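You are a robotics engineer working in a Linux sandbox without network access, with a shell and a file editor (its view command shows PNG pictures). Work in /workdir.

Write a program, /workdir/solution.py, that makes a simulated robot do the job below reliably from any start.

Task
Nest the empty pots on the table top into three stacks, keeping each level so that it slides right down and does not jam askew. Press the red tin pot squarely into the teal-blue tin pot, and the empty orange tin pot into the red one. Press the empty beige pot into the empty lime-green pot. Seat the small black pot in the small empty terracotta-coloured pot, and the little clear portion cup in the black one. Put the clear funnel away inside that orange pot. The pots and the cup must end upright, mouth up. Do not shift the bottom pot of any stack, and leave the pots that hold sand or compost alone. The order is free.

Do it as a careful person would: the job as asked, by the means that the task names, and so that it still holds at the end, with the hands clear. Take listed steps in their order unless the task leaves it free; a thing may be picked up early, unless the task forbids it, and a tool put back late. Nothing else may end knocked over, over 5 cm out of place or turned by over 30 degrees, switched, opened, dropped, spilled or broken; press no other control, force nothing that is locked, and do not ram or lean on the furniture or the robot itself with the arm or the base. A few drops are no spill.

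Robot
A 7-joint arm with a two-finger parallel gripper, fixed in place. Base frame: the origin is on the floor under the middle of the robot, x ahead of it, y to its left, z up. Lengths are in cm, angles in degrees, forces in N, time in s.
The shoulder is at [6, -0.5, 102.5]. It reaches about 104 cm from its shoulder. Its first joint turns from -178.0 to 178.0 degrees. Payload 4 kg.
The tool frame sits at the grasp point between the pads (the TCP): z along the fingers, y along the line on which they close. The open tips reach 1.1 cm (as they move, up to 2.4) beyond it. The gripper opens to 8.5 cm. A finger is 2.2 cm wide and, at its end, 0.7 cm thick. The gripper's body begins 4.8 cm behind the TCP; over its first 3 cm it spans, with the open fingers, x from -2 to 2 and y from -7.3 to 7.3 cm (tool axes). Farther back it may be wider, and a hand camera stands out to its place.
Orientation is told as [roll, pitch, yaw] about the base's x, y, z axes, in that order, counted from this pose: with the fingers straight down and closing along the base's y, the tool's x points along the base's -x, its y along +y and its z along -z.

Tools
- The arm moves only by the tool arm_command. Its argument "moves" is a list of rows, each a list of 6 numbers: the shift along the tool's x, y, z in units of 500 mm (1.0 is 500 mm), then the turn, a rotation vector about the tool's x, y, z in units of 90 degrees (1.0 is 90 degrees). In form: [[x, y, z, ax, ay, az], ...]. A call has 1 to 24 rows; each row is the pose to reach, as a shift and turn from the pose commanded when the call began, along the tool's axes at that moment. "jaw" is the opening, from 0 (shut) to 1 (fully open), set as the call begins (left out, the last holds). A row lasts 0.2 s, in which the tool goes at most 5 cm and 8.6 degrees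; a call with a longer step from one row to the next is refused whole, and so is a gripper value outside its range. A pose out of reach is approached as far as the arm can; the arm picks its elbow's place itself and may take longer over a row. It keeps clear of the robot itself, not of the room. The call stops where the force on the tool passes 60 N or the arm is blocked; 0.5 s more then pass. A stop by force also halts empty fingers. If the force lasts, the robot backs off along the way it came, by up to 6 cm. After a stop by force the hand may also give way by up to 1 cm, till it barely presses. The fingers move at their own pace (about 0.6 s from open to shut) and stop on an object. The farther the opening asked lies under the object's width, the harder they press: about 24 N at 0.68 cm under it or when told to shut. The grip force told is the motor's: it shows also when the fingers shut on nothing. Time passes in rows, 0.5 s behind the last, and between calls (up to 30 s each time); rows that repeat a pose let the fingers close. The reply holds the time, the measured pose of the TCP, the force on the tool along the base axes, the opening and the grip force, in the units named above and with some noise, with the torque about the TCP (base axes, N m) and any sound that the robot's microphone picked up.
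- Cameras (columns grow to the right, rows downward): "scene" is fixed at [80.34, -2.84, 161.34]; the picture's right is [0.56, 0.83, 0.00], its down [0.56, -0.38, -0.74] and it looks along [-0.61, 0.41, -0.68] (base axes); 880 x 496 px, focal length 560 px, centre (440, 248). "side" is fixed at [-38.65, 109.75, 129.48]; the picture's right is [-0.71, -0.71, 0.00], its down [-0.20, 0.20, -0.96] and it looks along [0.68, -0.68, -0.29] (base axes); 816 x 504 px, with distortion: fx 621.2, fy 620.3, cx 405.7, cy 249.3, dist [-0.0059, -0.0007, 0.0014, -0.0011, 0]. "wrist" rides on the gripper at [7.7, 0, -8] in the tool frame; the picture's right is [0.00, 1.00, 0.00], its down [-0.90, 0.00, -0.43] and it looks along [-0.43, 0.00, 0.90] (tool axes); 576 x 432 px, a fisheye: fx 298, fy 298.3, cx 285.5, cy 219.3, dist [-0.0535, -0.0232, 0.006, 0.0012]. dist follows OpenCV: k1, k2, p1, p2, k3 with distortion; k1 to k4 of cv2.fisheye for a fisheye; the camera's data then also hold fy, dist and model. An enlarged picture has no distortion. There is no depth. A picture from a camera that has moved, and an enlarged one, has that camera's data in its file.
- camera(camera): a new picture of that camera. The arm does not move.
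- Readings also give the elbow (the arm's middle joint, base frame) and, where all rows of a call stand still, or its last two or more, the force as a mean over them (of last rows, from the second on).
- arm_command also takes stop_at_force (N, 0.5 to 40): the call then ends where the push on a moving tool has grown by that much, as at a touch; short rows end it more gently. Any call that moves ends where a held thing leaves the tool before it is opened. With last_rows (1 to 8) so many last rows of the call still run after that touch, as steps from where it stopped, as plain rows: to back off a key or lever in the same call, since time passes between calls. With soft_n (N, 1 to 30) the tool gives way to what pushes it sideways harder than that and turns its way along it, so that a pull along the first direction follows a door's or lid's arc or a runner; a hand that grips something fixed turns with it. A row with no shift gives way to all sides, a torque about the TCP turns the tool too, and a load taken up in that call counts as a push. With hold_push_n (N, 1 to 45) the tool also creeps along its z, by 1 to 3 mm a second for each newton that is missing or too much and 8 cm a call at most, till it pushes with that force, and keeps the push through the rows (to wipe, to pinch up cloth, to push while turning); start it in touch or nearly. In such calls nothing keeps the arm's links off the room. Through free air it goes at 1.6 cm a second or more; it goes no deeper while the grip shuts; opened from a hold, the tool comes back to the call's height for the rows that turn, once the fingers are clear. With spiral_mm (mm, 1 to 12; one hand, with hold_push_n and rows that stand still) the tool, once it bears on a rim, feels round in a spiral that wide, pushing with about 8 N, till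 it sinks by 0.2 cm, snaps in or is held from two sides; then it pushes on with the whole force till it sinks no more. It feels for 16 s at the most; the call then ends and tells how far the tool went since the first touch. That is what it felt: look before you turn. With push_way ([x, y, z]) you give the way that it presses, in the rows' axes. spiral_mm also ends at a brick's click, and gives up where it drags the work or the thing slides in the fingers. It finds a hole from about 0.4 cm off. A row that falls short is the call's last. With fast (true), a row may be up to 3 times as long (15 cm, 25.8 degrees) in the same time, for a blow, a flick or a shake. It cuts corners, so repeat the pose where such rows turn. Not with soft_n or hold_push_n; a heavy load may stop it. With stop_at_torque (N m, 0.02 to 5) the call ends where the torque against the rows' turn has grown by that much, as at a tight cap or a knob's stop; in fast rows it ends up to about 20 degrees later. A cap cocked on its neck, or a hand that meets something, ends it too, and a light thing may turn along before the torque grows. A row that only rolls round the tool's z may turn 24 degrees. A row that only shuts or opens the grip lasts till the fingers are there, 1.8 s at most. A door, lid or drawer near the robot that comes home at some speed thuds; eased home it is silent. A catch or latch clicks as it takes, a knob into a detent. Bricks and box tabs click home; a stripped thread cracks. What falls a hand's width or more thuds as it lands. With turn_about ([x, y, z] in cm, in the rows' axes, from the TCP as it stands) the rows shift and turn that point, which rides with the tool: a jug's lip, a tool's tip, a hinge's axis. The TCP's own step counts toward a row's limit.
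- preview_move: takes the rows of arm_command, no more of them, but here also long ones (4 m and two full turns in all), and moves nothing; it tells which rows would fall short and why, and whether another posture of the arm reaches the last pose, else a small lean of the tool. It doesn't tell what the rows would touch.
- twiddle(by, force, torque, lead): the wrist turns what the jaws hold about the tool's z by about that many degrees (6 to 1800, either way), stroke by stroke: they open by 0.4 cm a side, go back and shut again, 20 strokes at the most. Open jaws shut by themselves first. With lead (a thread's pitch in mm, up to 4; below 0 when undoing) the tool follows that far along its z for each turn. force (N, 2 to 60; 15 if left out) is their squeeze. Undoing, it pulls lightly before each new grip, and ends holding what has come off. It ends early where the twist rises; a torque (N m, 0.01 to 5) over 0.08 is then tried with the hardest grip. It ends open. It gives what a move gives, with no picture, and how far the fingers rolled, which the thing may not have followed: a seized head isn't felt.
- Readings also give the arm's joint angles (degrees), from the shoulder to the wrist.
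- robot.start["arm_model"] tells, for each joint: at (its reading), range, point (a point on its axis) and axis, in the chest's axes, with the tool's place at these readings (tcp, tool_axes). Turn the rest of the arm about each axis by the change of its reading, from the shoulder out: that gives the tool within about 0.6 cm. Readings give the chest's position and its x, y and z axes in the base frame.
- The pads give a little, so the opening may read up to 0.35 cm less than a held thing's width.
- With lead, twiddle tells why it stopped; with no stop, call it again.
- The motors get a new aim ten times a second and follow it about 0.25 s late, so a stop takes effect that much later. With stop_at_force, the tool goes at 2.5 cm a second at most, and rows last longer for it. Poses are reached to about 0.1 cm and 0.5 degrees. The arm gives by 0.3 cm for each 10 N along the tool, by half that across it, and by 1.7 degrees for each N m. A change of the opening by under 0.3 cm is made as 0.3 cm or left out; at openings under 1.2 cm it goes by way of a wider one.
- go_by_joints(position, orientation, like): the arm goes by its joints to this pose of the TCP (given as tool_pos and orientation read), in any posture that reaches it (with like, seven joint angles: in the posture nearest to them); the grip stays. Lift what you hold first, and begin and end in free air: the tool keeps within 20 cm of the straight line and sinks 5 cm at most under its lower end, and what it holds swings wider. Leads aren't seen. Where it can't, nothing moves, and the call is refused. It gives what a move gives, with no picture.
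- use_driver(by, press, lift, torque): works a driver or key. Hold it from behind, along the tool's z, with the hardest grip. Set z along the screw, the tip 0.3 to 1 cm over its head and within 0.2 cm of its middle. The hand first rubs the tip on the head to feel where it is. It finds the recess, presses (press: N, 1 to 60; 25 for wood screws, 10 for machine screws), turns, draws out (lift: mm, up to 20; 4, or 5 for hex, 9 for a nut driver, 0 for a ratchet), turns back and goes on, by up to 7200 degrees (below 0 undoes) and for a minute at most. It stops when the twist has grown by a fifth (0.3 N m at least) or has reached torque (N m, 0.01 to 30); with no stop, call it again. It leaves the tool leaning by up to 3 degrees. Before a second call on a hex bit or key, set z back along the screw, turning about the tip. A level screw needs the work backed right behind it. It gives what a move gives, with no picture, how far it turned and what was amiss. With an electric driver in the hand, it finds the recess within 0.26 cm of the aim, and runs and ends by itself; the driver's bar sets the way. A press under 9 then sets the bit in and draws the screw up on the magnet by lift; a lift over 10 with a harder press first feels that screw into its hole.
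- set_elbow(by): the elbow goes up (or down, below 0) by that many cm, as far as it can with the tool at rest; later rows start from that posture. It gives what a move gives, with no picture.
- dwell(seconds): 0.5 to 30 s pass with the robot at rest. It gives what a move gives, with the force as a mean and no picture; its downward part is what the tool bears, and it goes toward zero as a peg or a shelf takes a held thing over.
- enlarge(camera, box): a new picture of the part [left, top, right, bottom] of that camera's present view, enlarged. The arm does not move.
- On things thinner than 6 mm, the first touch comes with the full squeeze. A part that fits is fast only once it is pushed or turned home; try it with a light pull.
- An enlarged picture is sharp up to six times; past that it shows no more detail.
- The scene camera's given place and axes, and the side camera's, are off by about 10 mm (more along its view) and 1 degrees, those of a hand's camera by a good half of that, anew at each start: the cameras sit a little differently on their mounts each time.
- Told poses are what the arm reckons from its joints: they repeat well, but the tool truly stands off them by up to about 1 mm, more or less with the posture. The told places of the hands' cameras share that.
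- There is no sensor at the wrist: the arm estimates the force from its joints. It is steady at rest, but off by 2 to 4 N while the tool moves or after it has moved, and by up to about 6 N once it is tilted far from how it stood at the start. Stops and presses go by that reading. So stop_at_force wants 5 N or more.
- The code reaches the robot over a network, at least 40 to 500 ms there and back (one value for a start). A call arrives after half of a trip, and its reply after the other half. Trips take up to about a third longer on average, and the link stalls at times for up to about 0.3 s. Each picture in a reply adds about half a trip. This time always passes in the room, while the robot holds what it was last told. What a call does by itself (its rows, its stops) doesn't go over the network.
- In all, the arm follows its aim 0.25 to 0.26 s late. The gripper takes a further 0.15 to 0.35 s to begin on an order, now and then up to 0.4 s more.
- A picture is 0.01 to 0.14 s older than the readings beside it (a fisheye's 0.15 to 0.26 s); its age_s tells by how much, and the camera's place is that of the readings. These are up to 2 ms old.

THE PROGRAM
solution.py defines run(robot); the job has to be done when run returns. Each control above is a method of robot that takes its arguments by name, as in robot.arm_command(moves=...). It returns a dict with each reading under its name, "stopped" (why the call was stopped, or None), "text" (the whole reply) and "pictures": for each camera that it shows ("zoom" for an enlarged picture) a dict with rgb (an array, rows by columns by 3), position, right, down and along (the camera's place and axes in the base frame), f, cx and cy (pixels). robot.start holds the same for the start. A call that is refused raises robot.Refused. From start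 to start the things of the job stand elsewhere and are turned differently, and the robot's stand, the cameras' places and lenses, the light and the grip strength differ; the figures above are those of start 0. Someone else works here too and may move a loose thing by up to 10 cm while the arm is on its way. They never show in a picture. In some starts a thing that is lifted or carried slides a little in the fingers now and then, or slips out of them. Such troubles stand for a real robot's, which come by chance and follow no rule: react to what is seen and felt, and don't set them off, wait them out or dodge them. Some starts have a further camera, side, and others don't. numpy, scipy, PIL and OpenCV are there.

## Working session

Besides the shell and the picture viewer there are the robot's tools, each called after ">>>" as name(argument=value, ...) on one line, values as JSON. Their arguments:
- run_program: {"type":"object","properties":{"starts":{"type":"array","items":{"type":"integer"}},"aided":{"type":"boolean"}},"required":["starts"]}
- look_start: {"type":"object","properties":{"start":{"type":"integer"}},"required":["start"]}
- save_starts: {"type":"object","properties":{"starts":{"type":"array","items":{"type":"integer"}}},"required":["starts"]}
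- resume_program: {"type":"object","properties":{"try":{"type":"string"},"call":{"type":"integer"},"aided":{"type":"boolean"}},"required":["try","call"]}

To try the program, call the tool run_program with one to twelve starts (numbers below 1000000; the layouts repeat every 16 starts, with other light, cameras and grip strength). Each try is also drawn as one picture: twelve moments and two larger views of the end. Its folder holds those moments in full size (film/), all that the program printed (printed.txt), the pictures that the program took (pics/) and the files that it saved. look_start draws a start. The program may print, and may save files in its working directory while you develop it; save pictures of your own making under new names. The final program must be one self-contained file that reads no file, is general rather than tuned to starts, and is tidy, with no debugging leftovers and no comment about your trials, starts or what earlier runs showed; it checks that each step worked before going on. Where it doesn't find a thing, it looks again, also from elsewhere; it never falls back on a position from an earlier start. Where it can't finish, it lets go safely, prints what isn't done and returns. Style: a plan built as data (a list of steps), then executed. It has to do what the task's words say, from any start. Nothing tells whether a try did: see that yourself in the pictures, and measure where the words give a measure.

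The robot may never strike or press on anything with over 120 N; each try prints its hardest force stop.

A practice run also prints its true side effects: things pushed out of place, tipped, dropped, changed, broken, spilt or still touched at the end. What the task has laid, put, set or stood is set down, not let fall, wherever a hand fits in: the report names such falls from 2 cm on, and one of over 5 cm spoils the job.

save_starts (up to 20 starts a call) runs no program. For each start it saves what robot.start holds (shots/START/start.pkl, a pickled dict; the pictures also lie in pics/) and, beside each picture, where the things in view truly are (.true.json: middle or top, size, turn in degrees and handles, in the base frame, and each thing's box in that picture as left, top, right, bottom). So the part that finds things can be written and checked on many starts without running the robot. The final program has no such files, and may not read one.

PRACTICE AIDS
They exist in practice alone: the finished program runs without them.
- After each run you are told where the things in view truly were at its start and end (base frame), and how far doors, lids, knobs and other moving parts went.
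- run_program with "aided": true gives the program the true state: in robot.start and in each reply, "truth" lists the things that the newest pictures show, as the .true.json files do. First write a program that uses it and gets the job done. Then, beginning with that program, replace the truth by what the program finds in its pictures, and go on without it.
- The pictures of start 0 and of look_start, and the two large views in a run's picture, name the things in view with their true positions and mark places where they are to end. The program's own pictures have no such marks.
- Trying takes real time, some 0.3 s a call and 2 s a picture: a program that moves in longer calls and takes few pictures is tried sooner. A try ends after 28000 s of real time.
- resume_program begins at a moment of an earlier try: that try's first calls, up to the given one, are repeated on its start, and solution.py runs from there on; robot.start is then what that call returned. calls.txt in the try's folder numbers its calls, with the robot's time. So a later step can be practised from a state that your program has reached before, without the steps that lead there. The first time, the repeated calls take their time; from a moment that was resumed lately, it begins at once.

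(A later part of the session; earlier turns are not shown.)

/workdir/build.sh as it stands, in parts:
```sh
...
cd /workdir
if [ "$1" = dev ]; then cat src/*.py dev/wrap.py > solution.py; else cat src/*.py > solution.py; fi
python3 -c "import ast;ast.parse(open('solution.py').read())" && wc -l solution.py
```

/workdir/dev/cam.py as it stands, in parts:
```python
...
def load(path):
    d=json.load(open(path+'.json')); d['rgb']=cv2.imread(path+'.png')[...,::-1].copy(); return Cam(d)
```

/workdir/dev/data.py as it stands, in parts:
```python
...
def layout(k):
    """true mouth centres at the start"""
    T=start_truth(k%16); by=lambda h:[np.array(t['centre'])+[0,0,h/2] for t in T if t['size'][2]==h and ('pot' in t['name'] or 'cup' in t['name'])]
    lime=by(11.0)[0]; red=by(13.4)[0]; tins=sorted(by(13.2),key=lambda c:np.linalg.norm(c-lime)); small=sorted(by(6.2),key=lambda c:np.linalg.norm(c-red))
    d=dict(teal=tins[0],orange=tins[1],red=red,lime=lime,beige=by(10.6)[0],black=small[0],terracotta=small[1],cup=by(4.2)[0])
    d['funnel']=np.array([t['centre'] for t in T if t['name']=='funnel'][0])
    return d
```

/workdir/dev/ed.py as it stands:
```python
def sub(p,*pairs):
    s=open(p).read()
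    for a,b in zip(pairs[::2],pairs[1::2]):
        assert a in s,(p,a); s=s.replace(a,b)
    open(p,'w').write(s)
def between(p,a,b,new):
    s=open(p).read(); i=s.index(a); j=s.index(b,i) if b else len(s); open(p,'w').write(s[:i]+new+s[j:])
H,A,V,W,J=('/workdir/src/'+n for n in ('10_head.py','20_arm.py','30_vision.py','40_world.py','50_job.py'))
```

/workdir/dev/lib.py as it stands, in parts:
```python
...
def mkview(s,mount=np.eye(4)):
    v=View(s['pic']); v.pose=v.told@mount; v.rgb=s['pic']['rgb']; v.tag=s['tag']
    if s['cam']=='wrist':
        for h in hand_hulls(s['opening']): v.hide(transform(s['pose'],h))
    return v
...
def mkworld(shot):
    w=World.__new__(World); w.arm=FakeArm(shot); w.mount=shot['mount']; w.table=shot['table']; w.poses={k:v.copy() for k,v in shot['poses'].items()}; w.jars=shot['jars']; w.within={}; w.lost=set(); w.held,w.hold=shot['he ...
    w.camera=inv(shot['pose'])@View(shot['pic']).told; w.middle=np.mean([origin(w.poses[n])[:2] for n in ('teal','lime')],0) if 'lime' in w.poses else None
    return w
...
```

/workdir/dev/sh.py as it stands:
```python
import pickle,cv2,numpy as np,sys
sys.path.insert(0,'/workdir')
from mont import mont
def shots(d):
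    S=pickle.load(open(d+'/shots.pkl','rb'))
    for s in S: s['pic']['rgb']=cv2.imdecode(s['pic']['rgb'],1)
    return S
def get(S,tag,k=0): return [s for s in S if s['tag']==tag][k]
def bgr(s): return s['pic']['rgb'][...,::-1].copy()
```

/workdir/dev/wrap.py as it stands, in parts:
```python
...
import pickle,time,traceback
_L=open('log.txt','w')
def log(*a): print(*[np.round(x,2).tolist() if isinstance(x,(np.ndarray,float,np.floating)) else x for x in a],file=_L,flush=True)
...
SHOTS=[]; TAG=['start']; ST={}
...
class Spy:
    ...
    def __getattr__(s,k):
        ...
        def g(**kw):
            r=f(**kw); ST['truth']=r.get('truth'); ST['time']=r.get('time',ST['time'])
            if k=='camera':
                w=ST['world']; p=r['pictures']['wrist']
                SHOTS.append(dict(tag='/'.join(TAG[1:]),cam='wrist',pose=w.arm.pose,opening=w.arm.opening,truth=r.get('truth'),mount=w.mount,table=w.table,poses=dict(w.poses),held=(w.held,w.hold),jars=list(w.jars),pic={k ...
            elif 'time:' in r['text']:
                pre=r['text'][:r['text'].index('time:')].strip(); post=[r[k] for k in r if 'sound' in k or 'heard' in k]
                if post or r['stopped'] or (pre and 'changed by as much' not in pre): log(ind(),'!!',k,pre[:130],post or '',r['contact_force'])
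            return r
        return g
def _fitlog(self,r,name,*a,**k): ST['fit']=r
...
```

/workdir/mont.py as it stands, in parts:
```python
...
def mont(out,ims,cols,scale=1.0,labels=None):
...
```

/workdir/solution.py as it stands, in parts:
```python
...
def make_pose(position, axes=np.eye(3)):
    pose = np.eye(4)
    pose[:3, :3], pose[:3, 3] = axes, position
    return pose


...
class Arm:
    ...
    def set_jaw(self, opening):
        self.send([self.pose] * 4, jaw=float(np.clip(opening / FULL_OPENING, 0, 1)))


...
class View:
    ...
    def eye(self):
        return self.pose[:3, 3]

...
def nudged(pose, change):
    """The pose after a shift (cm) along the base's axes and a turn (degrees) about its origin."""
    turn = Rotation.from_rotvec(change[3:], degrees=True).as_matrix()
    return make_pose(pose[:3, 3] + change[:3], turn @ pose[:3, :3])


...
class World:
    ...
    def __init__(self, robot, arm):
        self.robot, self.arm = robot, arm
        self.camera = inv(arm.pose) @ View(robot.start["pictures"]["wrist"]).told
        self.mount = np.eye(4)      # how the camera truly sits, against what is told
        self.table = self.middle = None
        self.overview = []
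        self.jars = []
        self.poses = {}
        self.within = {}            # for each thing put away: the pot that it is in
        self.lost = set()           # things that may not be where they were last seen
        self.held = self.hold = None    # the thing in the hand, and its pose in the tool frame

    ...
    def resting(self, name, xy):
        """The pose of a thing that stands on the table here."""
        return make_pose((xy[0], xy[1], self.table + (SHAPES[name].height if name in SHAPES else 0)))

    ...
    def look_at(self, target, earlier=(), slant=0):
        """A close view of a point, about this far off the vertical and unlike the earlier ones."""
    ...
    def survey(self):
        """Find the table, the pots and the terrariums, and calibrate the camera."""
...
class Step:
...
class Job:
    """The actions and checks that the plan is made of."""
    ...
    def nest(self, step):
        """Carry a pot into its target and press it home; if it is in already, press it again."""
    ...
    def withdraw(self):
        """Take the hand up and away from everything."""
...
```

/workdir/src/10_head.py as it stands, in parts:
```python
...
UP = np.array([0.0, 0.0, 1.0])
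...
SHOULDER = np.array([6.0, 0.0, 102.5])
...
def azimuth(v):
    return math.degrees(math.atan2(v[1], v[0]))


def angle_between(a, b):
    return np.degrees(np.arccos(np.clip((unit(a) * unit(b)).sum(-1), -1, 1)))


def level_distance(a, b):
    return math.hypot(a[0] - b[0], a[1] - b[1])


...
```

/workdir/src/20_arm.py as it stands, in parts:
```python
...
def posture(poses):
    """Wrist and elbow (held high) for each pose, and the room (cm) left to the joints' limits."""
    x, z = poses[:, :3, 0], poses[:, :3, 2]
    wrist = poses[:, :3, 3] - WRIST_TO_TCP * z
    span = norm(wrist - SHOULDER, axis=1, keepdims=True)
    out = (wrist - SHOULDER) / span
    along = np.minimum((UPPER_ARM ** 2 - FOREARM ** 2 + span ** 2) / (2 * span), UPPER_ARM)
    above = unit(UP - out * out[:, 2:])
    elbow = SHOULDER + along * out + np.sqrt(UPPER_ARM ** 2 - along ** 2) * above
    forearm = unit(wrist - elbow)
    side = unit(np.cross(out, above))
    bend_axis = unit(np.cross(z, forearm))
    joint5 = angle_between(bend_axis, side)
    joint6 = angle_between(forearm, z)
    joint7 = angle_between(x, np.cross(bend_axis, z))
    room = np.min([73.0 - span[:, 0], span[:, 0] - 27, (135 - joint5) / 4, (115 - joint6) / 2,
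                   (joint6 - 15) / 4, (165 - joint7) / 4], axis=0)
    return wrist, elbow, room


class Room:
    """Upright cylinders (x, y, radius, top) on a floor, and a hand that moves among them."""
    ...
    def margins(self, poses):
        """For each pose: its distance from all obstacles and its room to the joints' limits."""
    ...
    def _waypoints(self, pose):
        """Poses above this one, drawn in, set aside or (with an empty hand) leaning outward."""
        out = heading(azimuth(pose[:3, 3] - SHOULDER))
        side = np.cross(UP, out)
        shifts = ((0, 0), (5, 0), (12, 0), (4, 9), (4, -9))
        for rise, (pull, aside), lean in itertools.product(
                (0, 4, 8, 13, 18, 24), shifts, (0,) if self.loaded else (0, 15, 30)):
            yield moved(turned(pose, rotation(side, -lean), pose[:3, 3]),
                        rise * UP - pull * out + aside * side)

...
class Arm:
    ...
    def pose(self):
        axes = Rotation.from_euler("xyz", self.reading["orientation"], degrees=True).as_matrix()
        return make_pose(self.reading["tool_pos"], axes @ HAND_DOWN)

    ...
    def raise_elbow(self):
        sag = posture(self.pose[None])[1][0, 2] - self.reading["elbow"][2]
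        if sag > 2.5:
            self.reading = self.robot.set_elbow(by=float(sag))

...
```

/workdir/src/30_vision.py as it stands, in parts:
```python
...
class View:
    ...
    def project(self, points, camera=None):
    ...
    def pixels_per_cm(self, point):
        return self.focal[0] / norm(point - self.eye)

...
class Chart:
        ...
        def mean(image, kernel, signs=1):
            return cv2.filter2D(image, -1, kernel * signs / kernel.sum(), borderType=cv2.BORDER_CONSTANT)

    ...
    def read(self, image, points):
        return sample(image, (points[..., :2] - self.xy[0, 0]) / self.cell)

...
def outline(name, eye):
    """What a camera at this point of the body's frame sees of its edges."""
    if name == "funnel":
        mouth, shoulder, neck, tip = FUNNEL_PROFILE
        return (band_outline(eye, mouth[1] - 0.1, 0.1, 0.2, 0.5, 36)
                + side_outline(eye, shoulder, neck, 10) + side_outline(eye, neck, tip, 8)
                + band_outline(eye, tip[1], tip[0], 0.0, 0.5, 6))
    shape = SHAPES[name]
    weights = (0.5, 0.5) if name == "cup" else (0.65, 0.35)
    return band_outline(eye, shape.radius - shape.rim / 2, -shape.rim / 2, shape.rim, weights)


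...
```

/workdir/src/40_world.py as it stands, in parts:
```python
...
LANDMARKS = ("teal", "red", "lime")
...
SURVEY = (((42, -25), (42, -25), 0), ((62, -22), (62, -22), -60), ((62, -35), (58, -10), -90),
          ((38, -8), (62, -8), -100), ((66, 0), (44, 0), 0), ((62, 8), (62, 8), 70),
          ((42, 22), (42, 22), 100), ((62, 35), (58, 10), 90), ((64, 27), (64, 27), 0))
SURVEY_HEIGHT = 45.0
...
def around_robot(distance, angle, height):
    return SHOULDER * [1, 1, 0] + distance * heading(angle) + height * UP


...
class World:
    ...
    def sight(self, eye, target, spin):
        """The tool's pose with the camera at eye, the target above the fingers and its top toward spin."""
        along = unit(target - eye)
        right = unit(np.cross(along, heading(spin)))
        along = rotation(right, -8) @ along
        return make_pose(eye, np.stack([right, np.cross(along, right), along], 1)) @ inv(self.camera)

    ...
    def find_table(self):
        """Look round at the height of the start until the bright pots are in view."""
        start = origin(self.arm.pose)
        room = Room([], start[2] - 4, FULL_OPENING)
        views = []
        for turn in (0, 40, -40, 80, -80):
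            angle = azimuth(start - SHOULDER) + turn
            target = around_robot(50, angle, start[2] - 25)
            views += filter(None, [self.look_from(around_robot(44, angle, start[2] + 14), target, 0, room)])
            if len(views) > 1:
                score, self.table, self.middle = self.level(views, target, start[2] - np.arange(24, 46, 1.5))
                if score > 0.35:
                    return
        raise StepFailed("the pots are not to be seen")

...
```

```bash
cd /workdir; grep -n -A14 "STEP seat the black" runs/011_start0/log.txt runs/011_start15/log.txt runs/010_start0/log.txt | cut -c1-200; grep -h "lower\|pressed\|opened" runs/011_start0/log.txt runs/011_start15/log.txt | cut -c1-160
```

```text
runs/011_start0/log.txt:60: 295.7 #26    == STEP seat the black pot in the terracotta one
runs/011_start0/log.txt-61- 297.3 #26       pose to take it score 10.37 of 92 at [57.84, 42.63, 92.04] tilt 14.39
runs/011_start0/log.txt-62- 304.7 #27       track black 1 True [0.61] [61.45, 43.12, 91.39] err [-0.05, 0.02, 0.19] tilt 0.0/0
runs/011_start0/log.txt-63- 311.3 #28      track black 1 True [0.57] [61.41, 43.14, 91.39] err [-0.09, 0.04, 0.19] tilt 0.0/0
runs/011_start0/log.txt-64- 313.9 #28     grasp z 92.01 F [1.5, 0.0, 0.2] w 0.48 21.4 
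runs/011_start0/log.txt-65- 317.6 #29      free black 1 0.59 shift [-0.19, -0.1, 0.2] err [-0.37, 0.04, 0.29] tilt 1.0/1
runs/011_start0/log.txt-66- 317.6 #29    take z 99.01 F [1.2, -0.2, 0.1] w 0.48 21.4 err [-0.37, 0.04, 0.29] tilt 1.0/1
runs/011_start0/log.txt-67- 317.6 #29     pose to put it in score 5.05 of 6 at [9.36, 73.77, 94.11] tilt 13.63
runs/011_start0/log.txt-68- 330.9 #30       free black 1 0.49 shift [0.16, 0.06, -0.25] err [-0.06, 0.07, 0.12] tilt 2.5/1
runs/011_start0/log.txt-69- 330.9 #30      track terracotta 1 True [0.66] [11.56, 76.22, 91.39] err [-0.04, 0.02, 0.19] tilt 0.0/0
runs/011_start0/log.txt-70- 332.9 #30    carry_to z 99.92 F [1.3, -0.5, -0.7] w 0.48 21.4 err [-0.16, 0.05, 0.14] tilt 0.0/2
runs/011_start0/log.txt-71- 337.5 #30    lower z 94.58 F [2.2, 0.0, 1.6] w 0.48 21.0 err [-0.09, 0.0, 0.09] tilt 0.3/2
runs/011_start0/log.txt-72- 340.3 #30    pressed z 94.31 F [2.0, -2.4, 7.8] w 0.48 20.7 err [-0.13, -0.05, 0.05] tilt 0.6/1
runs/011_start0/log.txt-73- 342.8 #30     opened z 94.25 F [0.7, -0.4, -1.1] w 1.81 0.1 err [-0.12, -0.02, -0.01] tilt 0.7/0
runs/011_start0/log.txt-74- 360.0 #32     track black 2 True [0.63] [11.79, 76.29, 93.69] err [0.09, -0.01, 0.19] tilt 0.0/0
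--
runs/011_start15/log.txt:73: 329.0 #34    == STEP seat the black pot in the terracotta one
runs/011_start15/log.txt-74- 331.8 #34       pose to take it score 11.46 of 248 at [60.86, -17.58, 91.91] tilt 8.0
runs/011_start15/log.txt-75- 339.2 #35       track black 1 True [0.56] [64.06, -15.85, 91.38] err [-0.04, 0.05, 0.18] tilt 0.0/0
runs/011_start15/log.txt-76- 345.7 #36      track black 1 True [0.49] [64.04, -15.9, 91.38] err [-0.06, -0.0, 0.18] tilt 0.0/0
runs/011_start15/log.txt-77- 348.3 #36     grasp z 92.03 F [0.7, 0.1, 1.1] w 0.52 37.6 
runs/011_start15/log.txt-78- 353.3 #37      free black 1 0.44 shift [-0.23, -0.04, 0.12] err [-0.3, 0.18, 0.29] tilt 3.1/2
runs/011_start15/log.txt-79- 353.3 #37    take z 99.04 F [0.8, 0.5, -3.3] w 0.52 37.5 err [-0.3, 0.18, 0.29] tilt 3.1/2
runs/011_start15/log.txt-80- 353.3 #37     pose to put it in score 5.73 of 16 at [55.33, 39.78, 94.32] tilt 7.15
runs/011_start15/log.txt-81- 368.2 #38       free black 1 0.48 shift [0.86, 0.13, -0.41] err [0.64, -0.25, -0.07] tilt 10.1/4
runs/011_start15/log.txt-82- 368.2 #38      track terracotta 1 True [0.55] [57.9, 42.05, 91.38] err [-0.1, 0.05, 0.18] tilt 0.0/0
runs/011_start15/log.txt-83- 370.6 #38    carry_to z 99.88 F [1.3, -0.3, -1.1] w 0.52 37.4 err [0.64, -0.2, -0.12] tilt 0.1/6
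runs/011_start15/log.txt-84- 375.3 #38     !! arm_command   [1.4, -0.7, -0.9]
runs/011_start15/log.txt-85- 375.3 #38    lower z 95.0 F [1.4, -0.7, -0.9] w 0.52 37.5 err [0.54, -0.16, -0.11] tilt 0.1/6
runs/011_start15/log.txt-86- 378.1 #38    pressed z 94.85 F [1.4, -2.6, 7.3] w 0.52 37.5 err [0.62, -0.22, -0.21] tilt 0.8/6
runs/011_start15/log.txt-87- 380.6 #38     opened z 94.87 F [1.0, -1.2, -1.8] w 1.8 0.1 err [0.79, -0.3, 0.51] tilt 0.8/0
--
runs/010_start0/log.txt:205: 831.5 #94    == STEP seat the black pot
runs/010_start0/log.txt-206- 834.2 #94      pose to press it score 5.57 of 50 at [8.85, 73.91, 94.93] tilt 14.39
runs/010_start0/log.txt-207- 838.3 #95      track black 1 True [0.58] [11.61, 76.13, 93.67] err [-0.3, -0.09, 0.07] tilt 2.2/1
runs/010_start0/log.txt-208- 844.4 #96     track black 1 True [0.44] [11.64, 76.25, 93.67] err [-0.28, 0.03, 0.07] tilt 2.2/1
runs/010_start0/log.txt-209- 846.9 #96    grasp z 94.94 F [2.4, 2.0, 0.1] w 0.53 21.4 
runs/010_start0/log.txt-210- 846.9 #96     to press z 94.94 F [2.4, 2.0, 0.1] w 0.53 21.4 
runs/010_start0/log.txt-211- 849.6 #96    pressed z 94.8 F [1.8, -0.7, 8.1] w 0.53 20.8 
runs/010_start0/log.txt-212- 864.2 #98     track black 2 True [0.65] [11.7, 76.22, 93.71] err [0.0, 0.02, 0.21] tilt 0.0/1
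runs/010_start0/log.txt-213- 864.2 #98     free black 2 0.66 shift [-0.02, 0.01, -0.08] err [0.07, 0.03, 0.12] tilt 1.6/1
runs/010_start0/log.txt-214- 864.2 #98    within black True [0.65] rise 2.27 off 0.08 err [0.07, 0.03, 0.12] tilt 1.6/1
runs/010_start0/log.txt-215- 864.2 #98   ==> True cpu 49
runs/010_start0/log.txt-216- 864.2 #98    == STEP seat the cup in the black pot
runs/010_start0/log.txt-217- 866.9 #98        locate cup
runs/010_start0/log.txt-218- 866.9 #98        spots cup [[7.93, 68.64], [16.63, 28.14], [22.93, 21.24], [19.63, 25.14]]
runs/010_start0/log.txt-219- 876.9 #100        track cup 2 True [0.47] [7.82, 68.6, 89.36] err [0.02, -0.0, 0.16] tilt 0.0/0
 149.5 #19    lower z 102.21 F [2.3, -0.6, 0.3] w 0.57 22.5 err [0.32, -0.02, -0.15] tilt 0.2/1
 152.2 #19    pressed z 101.7 F [0.6, -2.7, 17.1] w 0.57 22.1 err [0.19, 0.07, -0.2] tilt 0.8/1
 155.1 #19     opened z 101.72 F [1.8, -1.0, -1.2] w 1.81 0.2 err [0.29, 0.03, -0.16] tilt 1.0/0
 210.7 #25    lower z 105.51 F [2.4, 0.7, 0.9] w 0.32 19.7 err [0.04, -0.0, 0.04] tilt 0.1/1
 213.4 #25    pressed z 104.97 F [3.4, -2.0, 16.1] w 0.32 19.5 err [0.18, -0.05, -0.12] tilt 0.2/1
 216.3 #25     opened z 105.0 F [1.3, -1.0, -0.1] w 1.81 0.1 err [0.13, -0.06, -0.08] tilt 0.1/0
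 337.5 #30    lower z 94.58 F [2.2, 0.0, 1.6] w 0.48 21.0 err [-0.09, 0.0, 0.09] tilt 0.3/2
 340.3 #30    pressed z 94.31 F [2.0, -2.4, 7.8] w 0.48 20.7 err [-0.13, -0.05, 0.05] tilt 0.6/1
 342.8 #30     opened z 94.25 F [0.7, -0.4, -1.1] w 1.81 0.1 err [-0.12, -0.02, -0.01] tilt 0.7/0
 405.8 #36    lower z 92.87 F [1.2, -1.5, 1.0] w 2.52 0.1 err [-0.04, 0.54, 0.14] tilt 10.0/9
 408.1 #36     opened z 92.82 F [2.3, -0.4, 0.1] w 0.0 19.8 err [-0.31, 0.33, 0.39] tilt 9.7/0
 518.2 #49     lower z 87.63 F [2.0, 0.2, -1.7] w 5.56 13.4 err [-0.04, -0.66, 0.25] tilt 33.1/136
 520.1 #49      opened z 87.66 F [1.9, -1.0, -0.5] w 7.6 0.1 err [0.01, 2.99, 1.19] tilt 32.9/180
 585.9 #57    lower z 100.2 F [1.2, 0.2, 5.8] w 0.92 23.8 err [0.02, 0.13, 0.2] tilt 0.4/180
 588.3 #57     opened z 100.21 F [2.0, -0.6, 0.0] w 1.6 0.0 err [-0.0, 0.11, 0.21] tilt 0.3/180
 151.2 #19    lower z 102.69 F [-0.7, -0.3, -1.3] w 0.29 34.8 err [-0.16, 0.07, 0.48] tilt 0.4/0
 154.0 #19    pressed z 102.51 F [-4.6, -0.1, 15.9] w 0.29 34.7 err [-0.14, 0.06, 0.41] tilt 0.5/0
 156.5 #19     opened z 102.52 F [0.0, -0.2, 0.0] w 1.8 0.0 err [-0.15, 0.05, 0.42] tilt 0.5/0
 213.5 #25    lower z 105.53 F [-1.2, 0.4, -1.1] w 0.32 35.2 err [-0.04, 0.02, 0.09] tilt 0.3/0
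 216.3 #25    pressed z 105.39 F [-4.9, 0.2, 16.5] w 0.32 35.9 err [-0.09, -0.05, 0.09] tilt 0.6/1
 219.2 #25     opened z 105.42 F [-1.0, 1.4, -0.7] w 1.8 0.2 err [-0.02, -0.06, 0.02] tilt 0.6/0
 298.9 #32    lower z 99.24 F [0.8, -0.4, 2.5] w 0.52 37.2 err [-0.05, -0.05, 0.24] tilt 0.4/1
 301.7 #32    pressed z 99.17 F [1.3, -1.1, 17.0] w 0.52 37.8 err [-0.02, -0.12, 0.16] tilt 0.7/1
 303.9 #32     opened z 99.19 F [1.7, 0.3, -1.8] w 1.8 0.0 err [0.05, -0.09, 0.18] tilt 0.7/1
 375.3 #38    lower z 95.0 F [1.4, -0.7, -0.9] w 0.52 37.5 err [0.54, -0.16, -0.11] tilt 0.1/6
 378.1 #38    pressed z 94.85 F [1.4, -2.6, 7.3] w 0.52 37.5 err [0.62, -0.22, -0.21] tilt 0.8/6
 380.6 #38     opened z 94.87 F [1.0, -1.2, -1.8] w 1.8 0.1 err [0.79, -0.3, 0.51] tilt 0.8/0
 452.1 #44    lower z 92.84 F [-1.0, -0.8, 2.0] w 2.55 0.0 err [0.11, 0.06, 0.12] tilt 0.6/1
 454.5 #44     opened z 92.54 F [0.2, -1.0, -1.5] w 0.0 30.4 err [-0.15, 0.02, -0.18] tilt 0.4/0
 594.1 #58     lower z 87.71 F [-0.5, -1.7, -3.7] w 5.57 19.7 err [0.02, -0.28, 0.17] tilt 33.2/143
 596.1 #58      opened z 87.71 F [-0.6, -1.6, -3.7] w 7.68 0.1 err [-0.48, 2.52, 1.17] tilt 33.2/180
```

```bash
cd /workdir; awk '$2>328 && $2<345' runs/011_start0/calls.txt | tr '\n' ';'
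```

```text
180 329.6 s arm_command;181 330.9 s dwell;182 331.2 s camera;183 332.9 s arm_command;184 337.5 s arm_command;185 340.3 s arm_command;186 342.8 s arm_command;187 344.7 s arm_command;
```

>>> resume_program(try="011_start0", call=184)

```text
start 0: the program ran to its end; ended at 342 s after 2 calls; force stops 0; side effects: none; picture: runs/019_start0/film.png
truly, at the start (base frame, cm): tin plant pot middle [47.5, 45.4, 91.7], turned -25.0 degrees; tin plant pot middle [26.2, 40.3, 91.6], turned 135.0 degrees; tin plant pot middle [37.5, 22.7, 91.6], turned 44.0 degrees; fibre plant pot middle [46.4, 61.7, 90.3], turned 135.0 degrees; fibre plant pot middle [31.8, 55.9, 90.5], turned 135.0 degrees; spare nursery pot middle [61.5, 43.1, 88.1], turned 135.0 degrees; spare nursery pot middle [11.6, 76.2, 88.1], turned -43.0 degrees; portion cup middle [7.8, 68.6, 87.1], turned 135.0 degrees; funnel middle [20.9, 61.8, 86.6], turned 100.0 degrees; planting stick middle [25.3, 26.2, 85.2], turned 99.0 degrees; cork stopper middle [17.8, 26.2, 87.2], turned -175.0 degrees
truly, at the end (base frame, cm): tin plant pot middle [25.8, 40.5, 95.4], turned -25.0 degrees; tin plant pot middle [25.7, 40.5, 91.6], turned 132.0 degrees; tin plant pot middle [25.8, 40.5, 97.6], turned 29.0 degrees; fibre plant pot middle [46.4, 61.7, 90.3], turned 135.0 degrees; fibre plant pot middle [31.8, 55.9, 90.5], turned 135.0 degrees; spare nursery pot middle [11.7, 76.1, 90.5], turned 173.0 degrees; spare nursery pot middle [11.7, 76.1, 88.1], turned -42.0 degrees; portion cup middle [7.8, 68.6, 87.1], turned 135.0 degrees; funnel middle [20.9, 61.8, 86.6], turned 100.0 degrees; pebble middle [17.7, 60.7, 85.9], turned 173.0 degrees; pebble middle [3.3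, 55.1, 91.0], turned -176.0 degrees; pebble middle [12.5, 52.3, 90.9], turned -57.0 degrees; pebble middle [25.4, 85.8, 91.1], turned -57.0 degrees; terrarium middle [4.3, 52.5, 98.5], turned 135.0 degrees; pebble middle [30.3, 77.5, 91.0], turned -157.0 degrees; planting stick middle [26.8, 63.8, 85.2], turned 78.0 degrees
[9.08, 73.66, 94.42] [2.2, 0.4, -1.9]
```

```bash
cd /workdir; cat > dev/x_repress.py <<'E'

def run(robot):
    job=Job(robot); w=job.world; arm=job.arm
    w.table=85.0; w.jars=[(11.36,45.4),(37.46,77.2)]
    w.mount=nudged(np.eye(4),np.array([-0.12,0.75,-0.47,0.19,0.25,-0.17]))
    w.poses={'terracotta':w.resting('terracotta',(20.3,68.4)),'black':make_pose((20.3,68.4,93.6)),'cup':w.resting('cup',(14.8,61.5)),'beige':make_pose((38.8,48.8,98.4))}
    w.within={'black':'terracotta'}
    job.nest(Step('x',None,None,'black','terracotta',8))
    print(arm.reading['text'])
E
cat src/*.py dev/x_repress.py | sed 's/self.camera = inv(arm.pose) @ View(robot.start\["pictures"\]\["wrist"\]).told/self.camera = inv(arm.pose) @ View(robot.camera(camera="wrist")["pictures"]["wrist"]).told/' > solution.py
```

```text
(no output)
```

>>> resume_program(try="011_start9", call=190)

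```text
start 9: the program ran to its end; ended at 347 s after 14 calls; force stops 0; side effects: none; picture: runs/020_start9/film.png
truly, at the start (base frame, cm): tin plant pot middle [54.5, 38.4, 91.7], turned -25.0 degrees; tin plant pot middle [33.2, 33.2, 91.6], turned 135.0 degrees; tin plant pot middle [47.5, 17.5, 91.6], turned -37.0 degrees; fibre plant pot middle [53.4, 54.7, 90.3], turned 135.0 degrees; fibre plant pot middle [38.9, 48.8, 90.5], turned 135.0 degrees; spare nursery pot middle [68.6, 36.1, 88.1], turned 135.0 degrees; spare nursery pot middle [20.0, 68.4, 88.1], turned 133.0 degrees; portion cup middle [14.8, 61.5, 87.1], turned 135.0 degrees; funnel middle [28.0, 54.7, 86.6], turned 100.0 degrees; cork stopper middle [24.8, 19.1, 87.2], turned -175.0 degrees; planting stick middle [32.4, 19.1, 85.2], turned 99.0 degrees; cork stopper middle [14.4, 27.9, 87.2], turned 135.0 degrees; pebble middle [19.5, 45.2, 90.9], turned -57.0 degrees; terrarium middle [11.4, 45.4, 98.5], turned 135.0 degrees
truly, at the end (base frame, cm): tin plant pot middle [33.0, 33.2, 95.4], turned -27.0 degrees; tin plant pot middle [33.0, 33.2, 91.6], turned 136.0 degrees; tin plant pot middle [33.0, 33.2, 98.3], turned -69.0 degrees; fibre plant pot middle [38.8, 48.8, 93.0], turned 63.0 degrees; fibre plant pot middle [38.8, 48.8, 90.5], turned 136.0 degrees; spare nursery pot middle [20.2, 68.4, 90.5], turned 165.0 degrees; spare nursery pot middle [20.2, 68.4, 88.1], turned 134.0 degrees; portion cup middle [14.8, 61.5, 87.1], turned 135.0 degrees; funnel middle [28.0, 54.7, 86.6], turned 100.0 degrees; pebble middle [24.8, 53.6, 85.9], turned 173.0 degrees; pebble middle [37.3, 70.4, 91.0], turned -157.0 degrees; pebble middle [32.4, 78.7, 91.1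], turned -57.0 degrees; planting stick middle [33.9, 56.7, 85.2], turned 78.0 degrees; moss scrap middle [36.0, 59.3, 85.4], turned -156.0 degrees; pebble middle [19.5, 45.2, 90.9], turned -57.0 degrees; pebble middle [10.4, 48.0, 91.0], turned -176.0 degrees
time: 347.0
tool_pos: [21.66, 64.17, 99.03]
orientation: [-8.8, 0.2, -159.7]
contact_force: [-1.8, 0.5, 2.2]
moment: [-0.02, -0.12, -0.21]
gripper_width: 1.8
finger_force: 0.0
joint angles: [62.3, 50.6, -34.3, 45.2, 22.3, 81.6, -65.3]
elbow: [21.61, 28.3, 129.51]
joints allow a turn about the tool's z of: [120.0, -250.0]
chest position: [0.01, 0.0, 102.48]
chest axes: [[1.0, 0.0, 0.0], [0.0, 1.0, 0.0], [0.0, 0.0, 1.0]]
```

```bash
cd /workdir; python3 -c "
import pickle
d=pickle.load(open('shots/3/start.pkl','rb'))
for k,v in d.items():
    if k not in('pictures','text'): print(k,v)
"; ls runs | tail -12; cat runs/012_start3/log.txt | cut -c1-420; cat runs/012_start3/calls.txt; grep -h SHORT runs/012*/log.txt | cut -c1-400
```

```text
stopped None
time 0.0
tool_pos [27.01, 26.2, 120.54]
orientation [0.1, 0.0, 0.0]
contact_force [0.0, 0.0, 0.0]
moment [0.0, 0.0, 0.0]
gripper_width 8.51
finger_force 0.0
joint angles [57.0, 3.8, 6.7, 73.3, -0.5, 102.8, 129.5]
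elbow [8.01, 2.11, 144.52]
chest position [0.0, 0.0, 102.47]
chest axes [[1.0, 0.0, 0.0], [0.0, 1.0, 0.0], [0.0, 0.0, 1.0]]
arm_model {'at': [57.03, 3.79, 6.66, 73.33, -0.48, 102.84, 129.54], 'range': [[-175.0, 175.0], [-126.0, 126.0], [-175.0, 175.0], [2.0, 145.0], [-175.0, 175.0], [-117.0, 117.0], [-175.0, 175.0]], 'point': [[6.0, 0.0, -12.84], [6.45, -0.29, 0.0], [7.74, 0.53, 20.99], [8.01, 2.1, 41.98], [20.45, 18.18, 46.63], [27.0, 26.16, 48.99], [27.0, 26.19, 32.25]], 'axis': [[0.0, 0.0, 1.0], [-0.8389, 0.5443, 0.0], [-0.036, -0.0555, -0.9978], [-0.7703, 0.6377, -0.0077], [-0.6203, -0.7519, -0.2233], [-0.7715, 0.6363, 0.0004], [-0.0004, -0.0011, 1.0]], 'slides': [False, False, False, False, False, False, False], 'tcp': [27.0, 26.2, 18.04], 'tool_axes': [[-1.0, -0.0005, -0.0004], [-0.0005, 1.0, 0.0011], [0.0004, 0.0011, -1.0]]}
011_start15
011_start3
011_start9
012_start3
013_start9
014_start9
015_start9
016_start9
017_start9
018_start9
019_start0
020_start9
  18.6 #0     SHORT [3.29, 5.05] goal [5.01, 40.62, 123.97] x [-0.02, 0.9, 0.44] z [-0.01, 0.44, -0.9] room [15.55] j [161.5, -15.8, 51.8, 84.0, 22.3, 81.3, -20.5] elbow [16.7, -2.68, 143.09] [[6.09, -3.62, 144.42]] time: 18.6 tool_pos: [8.09, 39.47, 123.84] orientation: [0.3, 26.0, -93.7] contact_force: [1.0, -1.0, -1.0] mean force: [1.0, -1.05, -1.03] moment: [0.21, -0.1, -0.03] gripper_width: 8.51 finger_force
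1 5.4 s arm_command
2 6.5 s arm_command
3 7.7 s dwell
4 7.8 s camera
5 13.4 s arm_command
6 14.6 s dwell
7 15.4 s arm_command
8 16.6 s dwell
9 17.5 s arm_command
10 18.6 s dwell
  18.6 #0     SHORT [3.29, 5.05] goal [5.01, 40.62, 123.97] x [-0.02, 0.9, 0.44] z [-0.01, 0.44, -0.9] room [15.55] j [161.5, -15.8, 51.8, 84.0, 22.3, 81.3, -20.5] elbow [16.7, -2.68, 143.09] [[6.09, -3.62, 144.42]] time: 18.6 tool_pos: [8.09, 39.47, 123.84] orientation: [0.3, 26.0, -93.7] contact_force: [1.0, -1.0, -1.0] mean force: [1.0, -1.05, -1.03] moment: [0.21, -0.1, -0.03] gripper_width: 8
```

```bash
cd /workdir; cat > /tmp/e.py <<'E'
import sys; sys.path.insert(0,'dev')
from ed import *
sub(A,'''    joint5 = angle_between(bend_axis, side)
''','''    joint2 = 90 - angle_between(elbow - SHOULDER, out * [1, 1, 0])
    joint5 = angle_between(bend_axis, side)
''','''    room = np.min([73.0 - span[:, 0], span[:, 0] - 27, (135 - joint5) / 4, (115 - joint6) / 2,
                   (joint6 - 15) / 4, (165 - joint7) / 4], axis=0)''','''    room = np.min([73.0 - span[:, 0], (joint2 - 5) / 2, (135 - joint5) / 4, (115 - joint6) / 2,
                   (joint6 - 15) / 4, (165 - joint7) / 4], axis=0)''',
'shifts = ((0, 0), (5, 0), (12, 0), (4, 9), (4, -9))','shifts = ((0, 0), (5, 0), (12, 0), (-7, 0), (4, 9), (4, -9))',
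'''        sag = posture(self.pose[None])[1][0, 2] - self.reading["elbow"][2]
        if sag > 2.5:
            self.reading = self.robot.set_elbow(by=float(sag))''','''        off = posture(self.pose[None])[1][0] - self.reading["elbow"]
        if norm(off) > 8:
            self.reading = self.robot.set_elbow(by=float(off[2]))''')
sub(V,'shape.radius - shape.rim / 2, -shape.rim / 2, shape.rim, weights','shape.radius - shape.rim / 2, 0.0, shape.rim, weights')
sub(W,'''target = around_robot(50, angle, start[2] - 25)''','''target = around_robot(52, angle, start[2] - 25)''','around_robot(44, angle, start[2] + 14)','around_robot(54, angle, start[2] + 14)')
sub('dev/wrap.py','''            elif 'time:' in r['text']:
''','''            elif 'time:' in r['text']:
                if k!='dwell':
                    P=ST['world'].arm.__class__.pose.fget(type('X',(),{'reading':r})); wr,el,ro=posture(P[None])
                    print(ST['time'],k,kw.get('by',''),'j',r['joint angles'],'az',round(azimuth(wr[0]-SHOULDER)),'off',np.round(r['elbow']-el[0],1).tolist(),'room',round(ro[0],1),file=_J,flush=True)
''',"_L=open('log.txt','w')","_L=open('log.txt','w'); _J=open('joints.txt','w')")
E
python3 /tmp/e.py; cat > /tmp/t.py <<'E'
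exec(open('/workdir/dev/lib.py').read())
S=shots('runs/011_start9'); w=mkworld(S[16])
for eye,target,spin in SURVEY+(((46,-25),(44,-25),-90),((44,22),(44,22),90),((44,0),(44,0),90),((50,0),(40,0),0),((50,-25),(42,-25),0),((60,0),(40,0),0),((56,-25),(42,-25),0)):
    e=around_robot(eye[0],50+eye[1],85+SURVEY_HEIGHT); t=around_robot(target[0],50+target[1],88)
    P=np.array([w.sight(e,t,azimuth(e-SHOULDER)+spin*p) for p in np.linspace(1,0,6)])
    room=Room([],85+29.2,8.5)
    print(eye,target,spin,*room.margins(P))
E
python3 /tmp/t.py
```

```text
(42, -25) (42, -25) 0 [4.56 4.56 4.56 4.56 4.56 4.56] [-4.71 -4.71 -4.71 -4.71 -4.71 -4.71]
(62, -22) (62, -22) -60 [4.56 4.56 4.56 4.56 4.56 4.56] [-1.86  1.72  3.47  4.81  5.65  5.93]
(62, -35) (58, -10) -90 [7.45 8.55 7.84 6.68 5.59 4.58] [-11.43  -9.52  -7.7   -6.19   1.33   2.59]
(38, -8) (62, -8) -100 [3.96 3.17 2.62 2.4  2.61 3.33] [ -1.11  -3.5   -6.16  -9.1  -11.93 -13.27]
(66, 0) (44, 0) 0 [8.04 8.04 8.04 8.04 8.04 8.04] [-12.33 -12.33 -12.33 -12.33 -12.33 -12.33]
(62, 8) (62, 8) 70 [4.56 4.56 4.56 4.56 4.56 4.56] [-4.85  0.36  2.63  4.41  5.54  5.93]
(42, 22) (42, 22) 100 [4.56 4.56 4.56 4.56 4.56 4.56] [ 1.18  5.21  1.63 -1.55 -3.85 -4.71]
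(62, 35) (58, 10) 90 [7.45 8.55 7.84 6.68 5.59 4.58] [-11.44  -9.54  -7.71  -6.2    1.31   2.59]
(64, 27) (64, 27) 0 [4.56 4.56 4.56 4.56 4.56 4.56] [4.5 4.5 4.5 4.5 4.5 4.5]
(46, -25) (44, -25) -90 [4.35 4.44 4.54 4.64 4.74 4.82] [ 0.29  4.6   4.02  1.28 -0.6  -1.27]
(44, 22) (44, 22) 90 [4.56 4.56 4.56 4.56 4.56 4.56] [ 2.71  5.15  1.95 -0.77 -2.67 -3.35]
(44, 0) (44, 0) 90 [4.56 4.56 4.56 4.56 4.56 4.56] [ 2.71  5.15  1.95 -0.77 -2.67 -3.35]
(50, 0) (40, 0) 0 [6.06 6.06 6.06 6.06 6.06 6.06] [4.8 4.8 4.8 4.8 4.8 4.8]
(50, -25) (42, -25) 0 [5.73 5.73 5.73 5.73 5.73 5.73] [3.95 3.95 3.95 3.95 3.95 3.95]
(60, 0) (40, 0) 0 [7.71 7.71 7.71 7.71 7.71 7.71] [-12.86 -12.86 -12.86 -12.86 -12.86 -12.86]
(56, -25) (42, -25) 0 [6.75 6.75 6.75 6.75 6.75 6.75] [-1. -1. -1. -1. -1. -1.]
```

```bash
cd /workdir; cat dev/data.py; cat > dev/fun.py <<'E'
exec(open('/workdir/dev/lib.py').read())
def true_funnel(truth):
    for t in truth or []:
        if t['name']=='funnel': return t
def funnel_pose(t):
    c=np.array(t['centre'],float)
    if t['tilt']>170: return make_pose(c-4*UP)
    if abs(t['tilt']-71)<3:
        return None
def crops(d,sel=None,zoom=3,half=7.5):
    S=shots(d); ims=[]; lab=[]; last=None
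    for i,s in enumerate(S):
        t=true_funnel(s['truth'])
        if t is None or (sel and i not in sel): continue
        v=mkview(s,s['mount']); c=np.array(t['centre']); uv=v.project(c); r=int(half*v.pixels_per_cm(c))
        if not(0<uv[0]<576 and 0<uv[1]<432): continue
        im=cv2.getRectSubPix(np.ascontiguousarray(v.rgb[...,::-1]),(2*r,2*r),tuple(uv.tolist()))
        ims.append(cv2.resize(im,(240,240),interpolation=cv2.INTER_CUBIC)); lab.append(f"{i} d{norm(v.eye-c):.0f} a{angle_between(v.eye-c,UP):.0f} t{t['tilt']}")
    return ims,lab
E
cat > /tmp/t.py <<'E'
exec(open('/workdir/dev/fun.py').read())
ims,lab=crops('runs/011_start9',list(range(0,10))+list(range(49,75)))
print(len(ims)); mont('v/a.png',ims[:30],6,1,lab[:30])
E
python3 /tmp/t.py
```

```text
import pickle,cv2,numpy as np,sys,glob,json
sys.path.insert(0,'/workdir'); sys.path.insert(0,'/workdir/dev')
from sh import *
def start_truth(k):
    T={}
    for f in glob.glob(f'/workdir/shots/{k}/pics/*.true.json'):
        d=json.load(open(f)); d=d if isinstance(d,list) else d.get('things',d)
        for t in d: T[(t['name'],tuple(t['centre']))]=t
    return list(T.values())
def layout(k):
    """true mouth centres at the start"""
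    T=start_truth(k%16); by=lambda h:[np.array(t['centre'])+[0,0,h/2] for t in T if t['size'][2]==h and ('pot' in t['name'] or 'cup' in t['name'])]
    lime=by(11.0)[0]; red=by(13.4)[0]; tins=sorted(by(13.2),key=lambda c:np.linalg.norm(c-lime)); small=sorted(by(6.2),key=lambda c:np.linalg.norm(c-red))
    d=dict(teal=tins[0],orange=tins[1],red=red,lime=lime,beige=by(10.6)[0],black=small[0],terracotta=small[1],cup=by(4.2)[0])
    d['funnel']=np.array([t['centre'] for t in T if t['name']=='funnel'][0])
    return d
29
```

View /workdir/v/a.png

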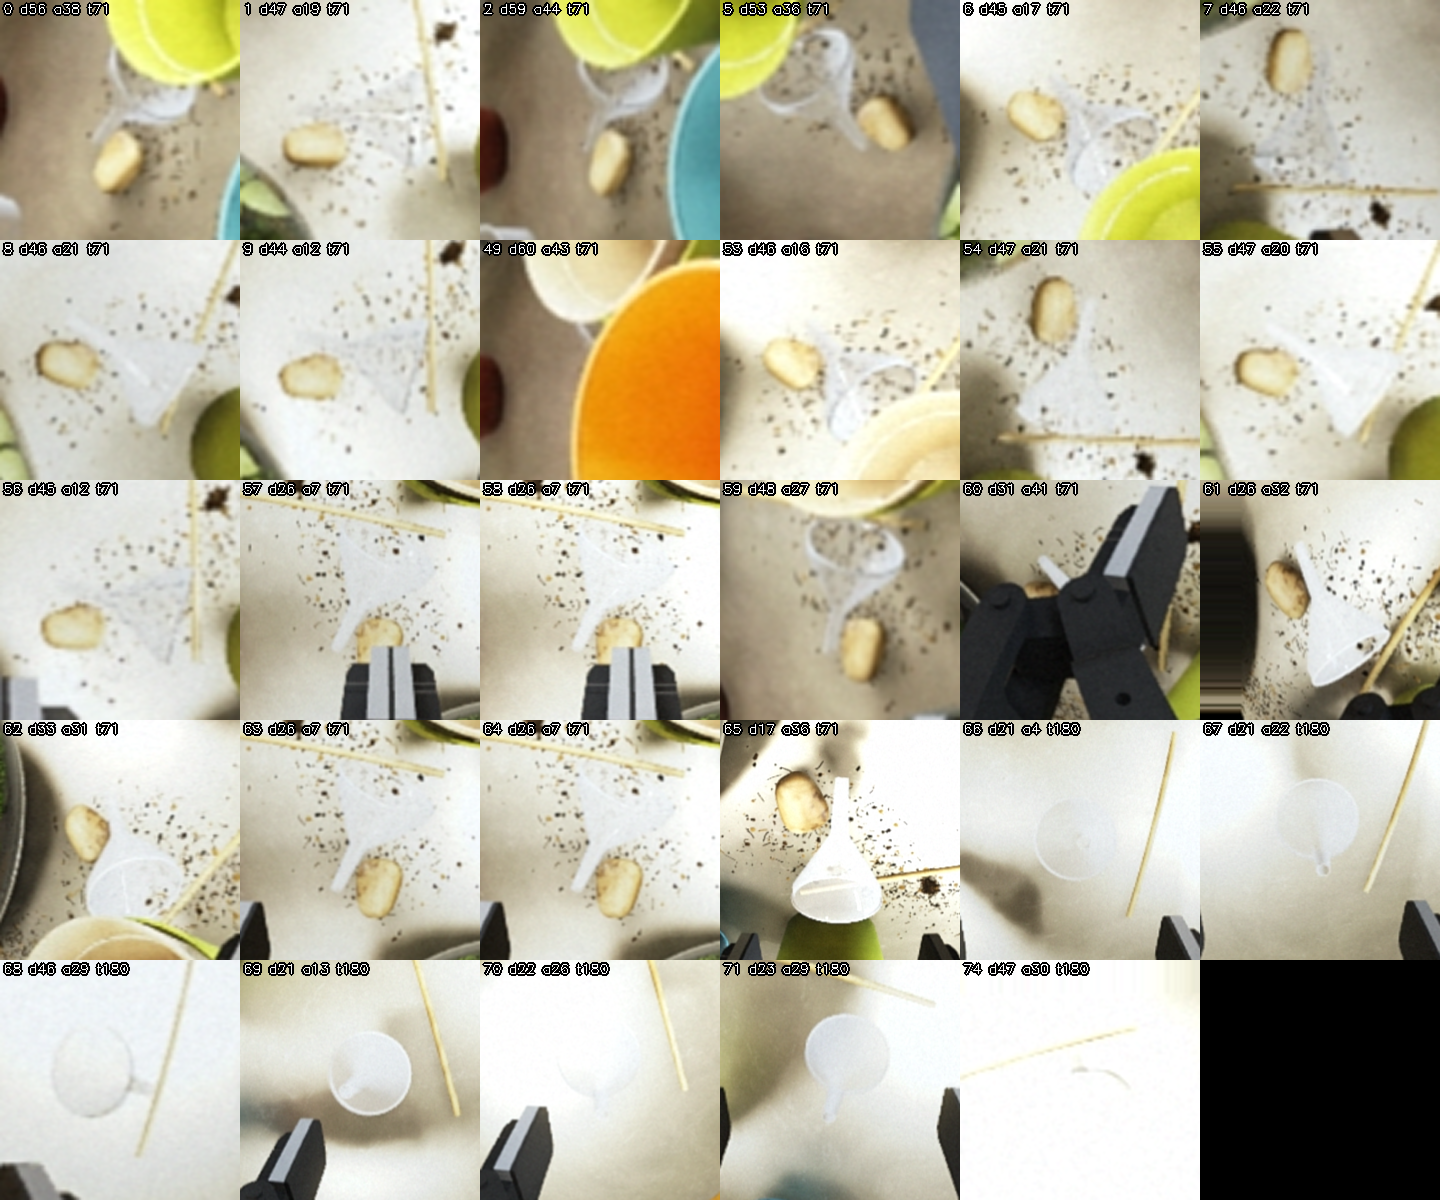

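```bash
cd /workdir; cat > /tmp/t.py <<'E'
exec(open('/workdir/dev/lib.py').read())
S=shots('runs/011_start9'); w=mkworld(S[16])
for eye,target,spin in (((45,-28),(45,-24),-80),((61,-30),(61,-24),-35),((58,-32),(58,-15),-20),((46,-6),(58,-6),-90),((48,-6),(62,-6),-80),((66,-4),(66,-4),0),((51,0),(41,0),0),((48,8),(62,8),80),((45,28),(45,24),80),((61,30),(61,24),35),((64,16),(66,16),0)):
    e=around_robot(eye[0],50+eye[1],85+SURVEY_HEIGHT); t=around_robot(target[0],50+target[1],88)
    P=np.array([w.sight(e,t,azimuth(e-SHOULDER)+spin*p) for p in np.linspace(1,0,6)])
    room=Room([],85+29.2,8.5)
    print(eye,target,spin,*room.margins(P))
for k in range(16):
    L=layout(k); mid=np.mean([L[n][:2] for n in LANDMARKS],0); side=azimuth(mid-SHOULDER[:2])
    print(k,round(side),{n:(round(level_distance(p,SHOULDER)),round(azimuth(p-SHOULDER)-side)) for n,p in L.items()})
E
python3 /tmp/t.py
```

```text
(45, -28) (45, -24) -80 [4.93 4.8  4.66 4.51 4.37 4.24] [ 4.52  4.22  1.48 -0.73 -2.17 -2.62]
(61, -30) (61, -24) -35 [4.59 4.46 4.33 4.21 4.1  3.99] [3.79 4.67 5.4  5.96 6.35 6.55]
(58, -32) (58, -15) -20 [4.59 4.42 4.26 4.1  3.94 3.8 ] [6.65 7.03 7.36 7.63 7.84 7.86]
(46, -6) (58, -6) -90 [3.63 3.26 3.05 3.01 3.17 3.52] [ 5.92  2.83 -0.16 -2.83 -4.81 -5.56]
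(48, -6) (62, -6) -80 [3.31 3.01 2.85 2.87 3.06 3.44] [ 5.02  2.33 -0.21 -2.44 -4.03 -4.62]
(66, -4) (66, -4) 0 [4.56 4.56 4.56 4.56 4.56 4.56] [3.03 3.03 3.03 3.03 3.03 3.03]
(51, 0) (41, 0) 0 [6.06 6.06 6.06 6.06 6.06 6.06] [5.58 5.58 5.58 5.58 5.58 5.58]
(48, 8) (62, 8) 80 [3.32 3.01 2.86 2.87 3.07 3.44] [ 5.02  2.34 -0.2  -2.43 -4.03 -4.62]
(45, 28) (45, 24) 80 [4.93 4.81 4.66 4.51 4.37 4.25] [ 4.5   4.23  1.49 -0.73 -2.17 -2.62]
(61, 30) (61, 24) 35 [4.59 4.46 4.34 4.22 4.1  4.  ] [3.78 4.66 5.39 5.96 6.35 6.55]
(64, 16) (66, 16) 0 [4.32 4.32 4.32 4.32 4.32 4.32] [5.64 5.64 5.64 5.64 5.64 5.64]
0 58 {'teal': (45, 5), 'orange': (39, -23), 'red': (62, -11), 'lime': (62, 7), 'beige': (74, -2), 'black': (70, -20), 'terracotta': (76, 28), 'cup': (69, 30), 'funnel': (64, 18)}
1 54 {'teal': (39, 5), 'orange': (38, -20), 'red': (57, -11), 'lime': (55, 8), 'beige': (68, 0), 'black': (64, -24), 'terracotta': (68, 29), 'cup': (62, 34), 'funnel': (57, 21)}
2 54 {'teal': (39, 5), 'orange': (39, -29), 'red': (57, -11), 'lime': (55, 8), 'beige': (68, 0), 'black': (66, -21), 'terracotta': (70, 31), 'cup': (62, 34), 'funnel': (57, 21)}
3 54 {'teal': (39, 5), 'orange': (41, -21), 'red': (57, -11), 'lime': (55, 8), 'beige': (68, 0), 'black': (66, -21), 'terracotta': (68, 29), 'cup': (62, 34), 'funnel': (57, 21)}
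4 60 {'teal': (40, 6), 'orange': (34, -25), 'red': (56, -12), 'lime': (57, 7), 'beige': (69, -2), 'black': (65, -22), 'terracotta': (69, 25), 'cup': (65, 32), 'funnel': (59, 19)}
5 60 {'teal': (40, 6), 'orange': (38, -22), 'red': (56, -12), 'lime': (57, 7), 'beige': (69, -2), 'black': (59, -27), 'terracotta': (71, 26), 'cup': (65, 32), 'funnel': (59, 19)}
6 48 {'teal': (38, 3), 'orange': (40, -29), 'red': (57, -11), 'lime': (54, 9), 'beige': (67, 1), 'black': (67, -19), 'terracotta': (65, 31), 'cup': (58, 37), 'funnel': (54, 22)}
7 48 {'teal': (38, 3), 'orange': (40, -30), 'red': (57, -11), 'lime': (54, 9), 'beige': (67, 1), 'black': (67, -19), 'terracotta': (67, 33), 'cup': (58, 37), 'funnel': (54, 22)}
8 53 {'teal': (44, 4), 'orange': (42, -26), 'red': (61, -10), 'lime': (60, 7), 'beige': (73, 0), 'black': (71, -19), 'terracotta': (74, 29), 'cup': (65, 32), 'funnel': (61, 19)}
9 48 {'teal': (43, 3), 'orange': (45, -25), 'red': (62, -10), 'lime': (59, 8), 'beige': (72, 1), 'black': (72, -18), 'terracotta': (70, 30), 'cup': (62, 34), 'funnel': (59, 20)}
10 54 {'teal': (39, 5), 'orange': (40, -30), 'red': (57, -11), 'lime': (55, 8), 'beige': (68, 0), 'black': (65, -24), 'terracotta': (69, 29), 'cup': (62, 34), 'funnel': (57, 21)}
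11 48 {'teal': (38, 3), 'orange': (39, -29), 'red': (57, -11), 'lime': (54, 9), 'beige': (67, 1), 'black': (67, -19), 'terracotta': (65, 31), 'cup': (58, 37), 'funnel': (54, 22)}
12 60 {'teal': (40, 6), 'orange': (39, -16), 'red': (56, -12), 'lime': (57, 7), 'beige': (69, -2), 'black': (65, -22), 'terracotta': (71, 26), 'cup': (65, 32), 'funnel': (59, 19)}
13 48 {'teal': (38, 3), 'orange': (41, -28), 'red': (57, -11), 'lime': (54, 9), 'beige': (67, 1), 'black': (64, -23), 'terracotta': (66, 33), 'cup': (58, 37), 'funnel': (54, 22)}
14 48 {'teal': (38, 3), 'orange': (39, -30), 'red': (57, -11), 'lime': (54, 9), 'beige': (67, 1), 'black': (67, -19), 'terracotta': (65, 31), 'cup': (58, 37), 'funnel': (54, 22)}
15 10 {'teal': (37, 5), 'orange': (35, -27), 'red': (55, -12), 'lime': (54, 8), 'beige': (66, -1), 'black': (60, -26), 'terracotta': (67, 29), 'cup': (61, 35), 'funnel': (56, 21)}
```

```bash
cd /workdir; cat > /tmp/e.py <<'E'
import sys; sys.path.insert(0,'dev')
from ed import *
between(W,'SURVEY = (','SURVEY_HEIGHT','''SURVEY = (((45, -28), (45, -24), -80), ((61, -30), (61, -24), -35), ((48, -6), (62, -6), -80),
          ((66, -4), (66, -4), 0), ((51, 0), (41, 0), 0), ((48, 8), (62, 8), 80),
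          ((45, 28), (45, 24), 80), ((61, 30), (61, 24), 35), ((64, 16), (66, 16), 0))
''')
E
python3 /tmp/e.py; cat > dev/x_collect.py <<'E'

def _run(robot):
    job=Job(robot); w=job.world
    w.survey()
    t=[t for t in ST['truth'] or [] if t['name']=='funnel'] or [t for s in SHOTS for t in s['truth'] if t['name']=='funnel']
    c=np.array(t[0]['centre']); views=[]
    job.arm.set_jaw(0)
    TAG.append('funnel')
    for slant in (36,36,36,18):
        views.append(w.look_at(c,views,slant))
    job.withdraw()
E
cat src/*.py dev/wrap.py dev/x_collect.py > solution.py
```

```text
(no output)
```

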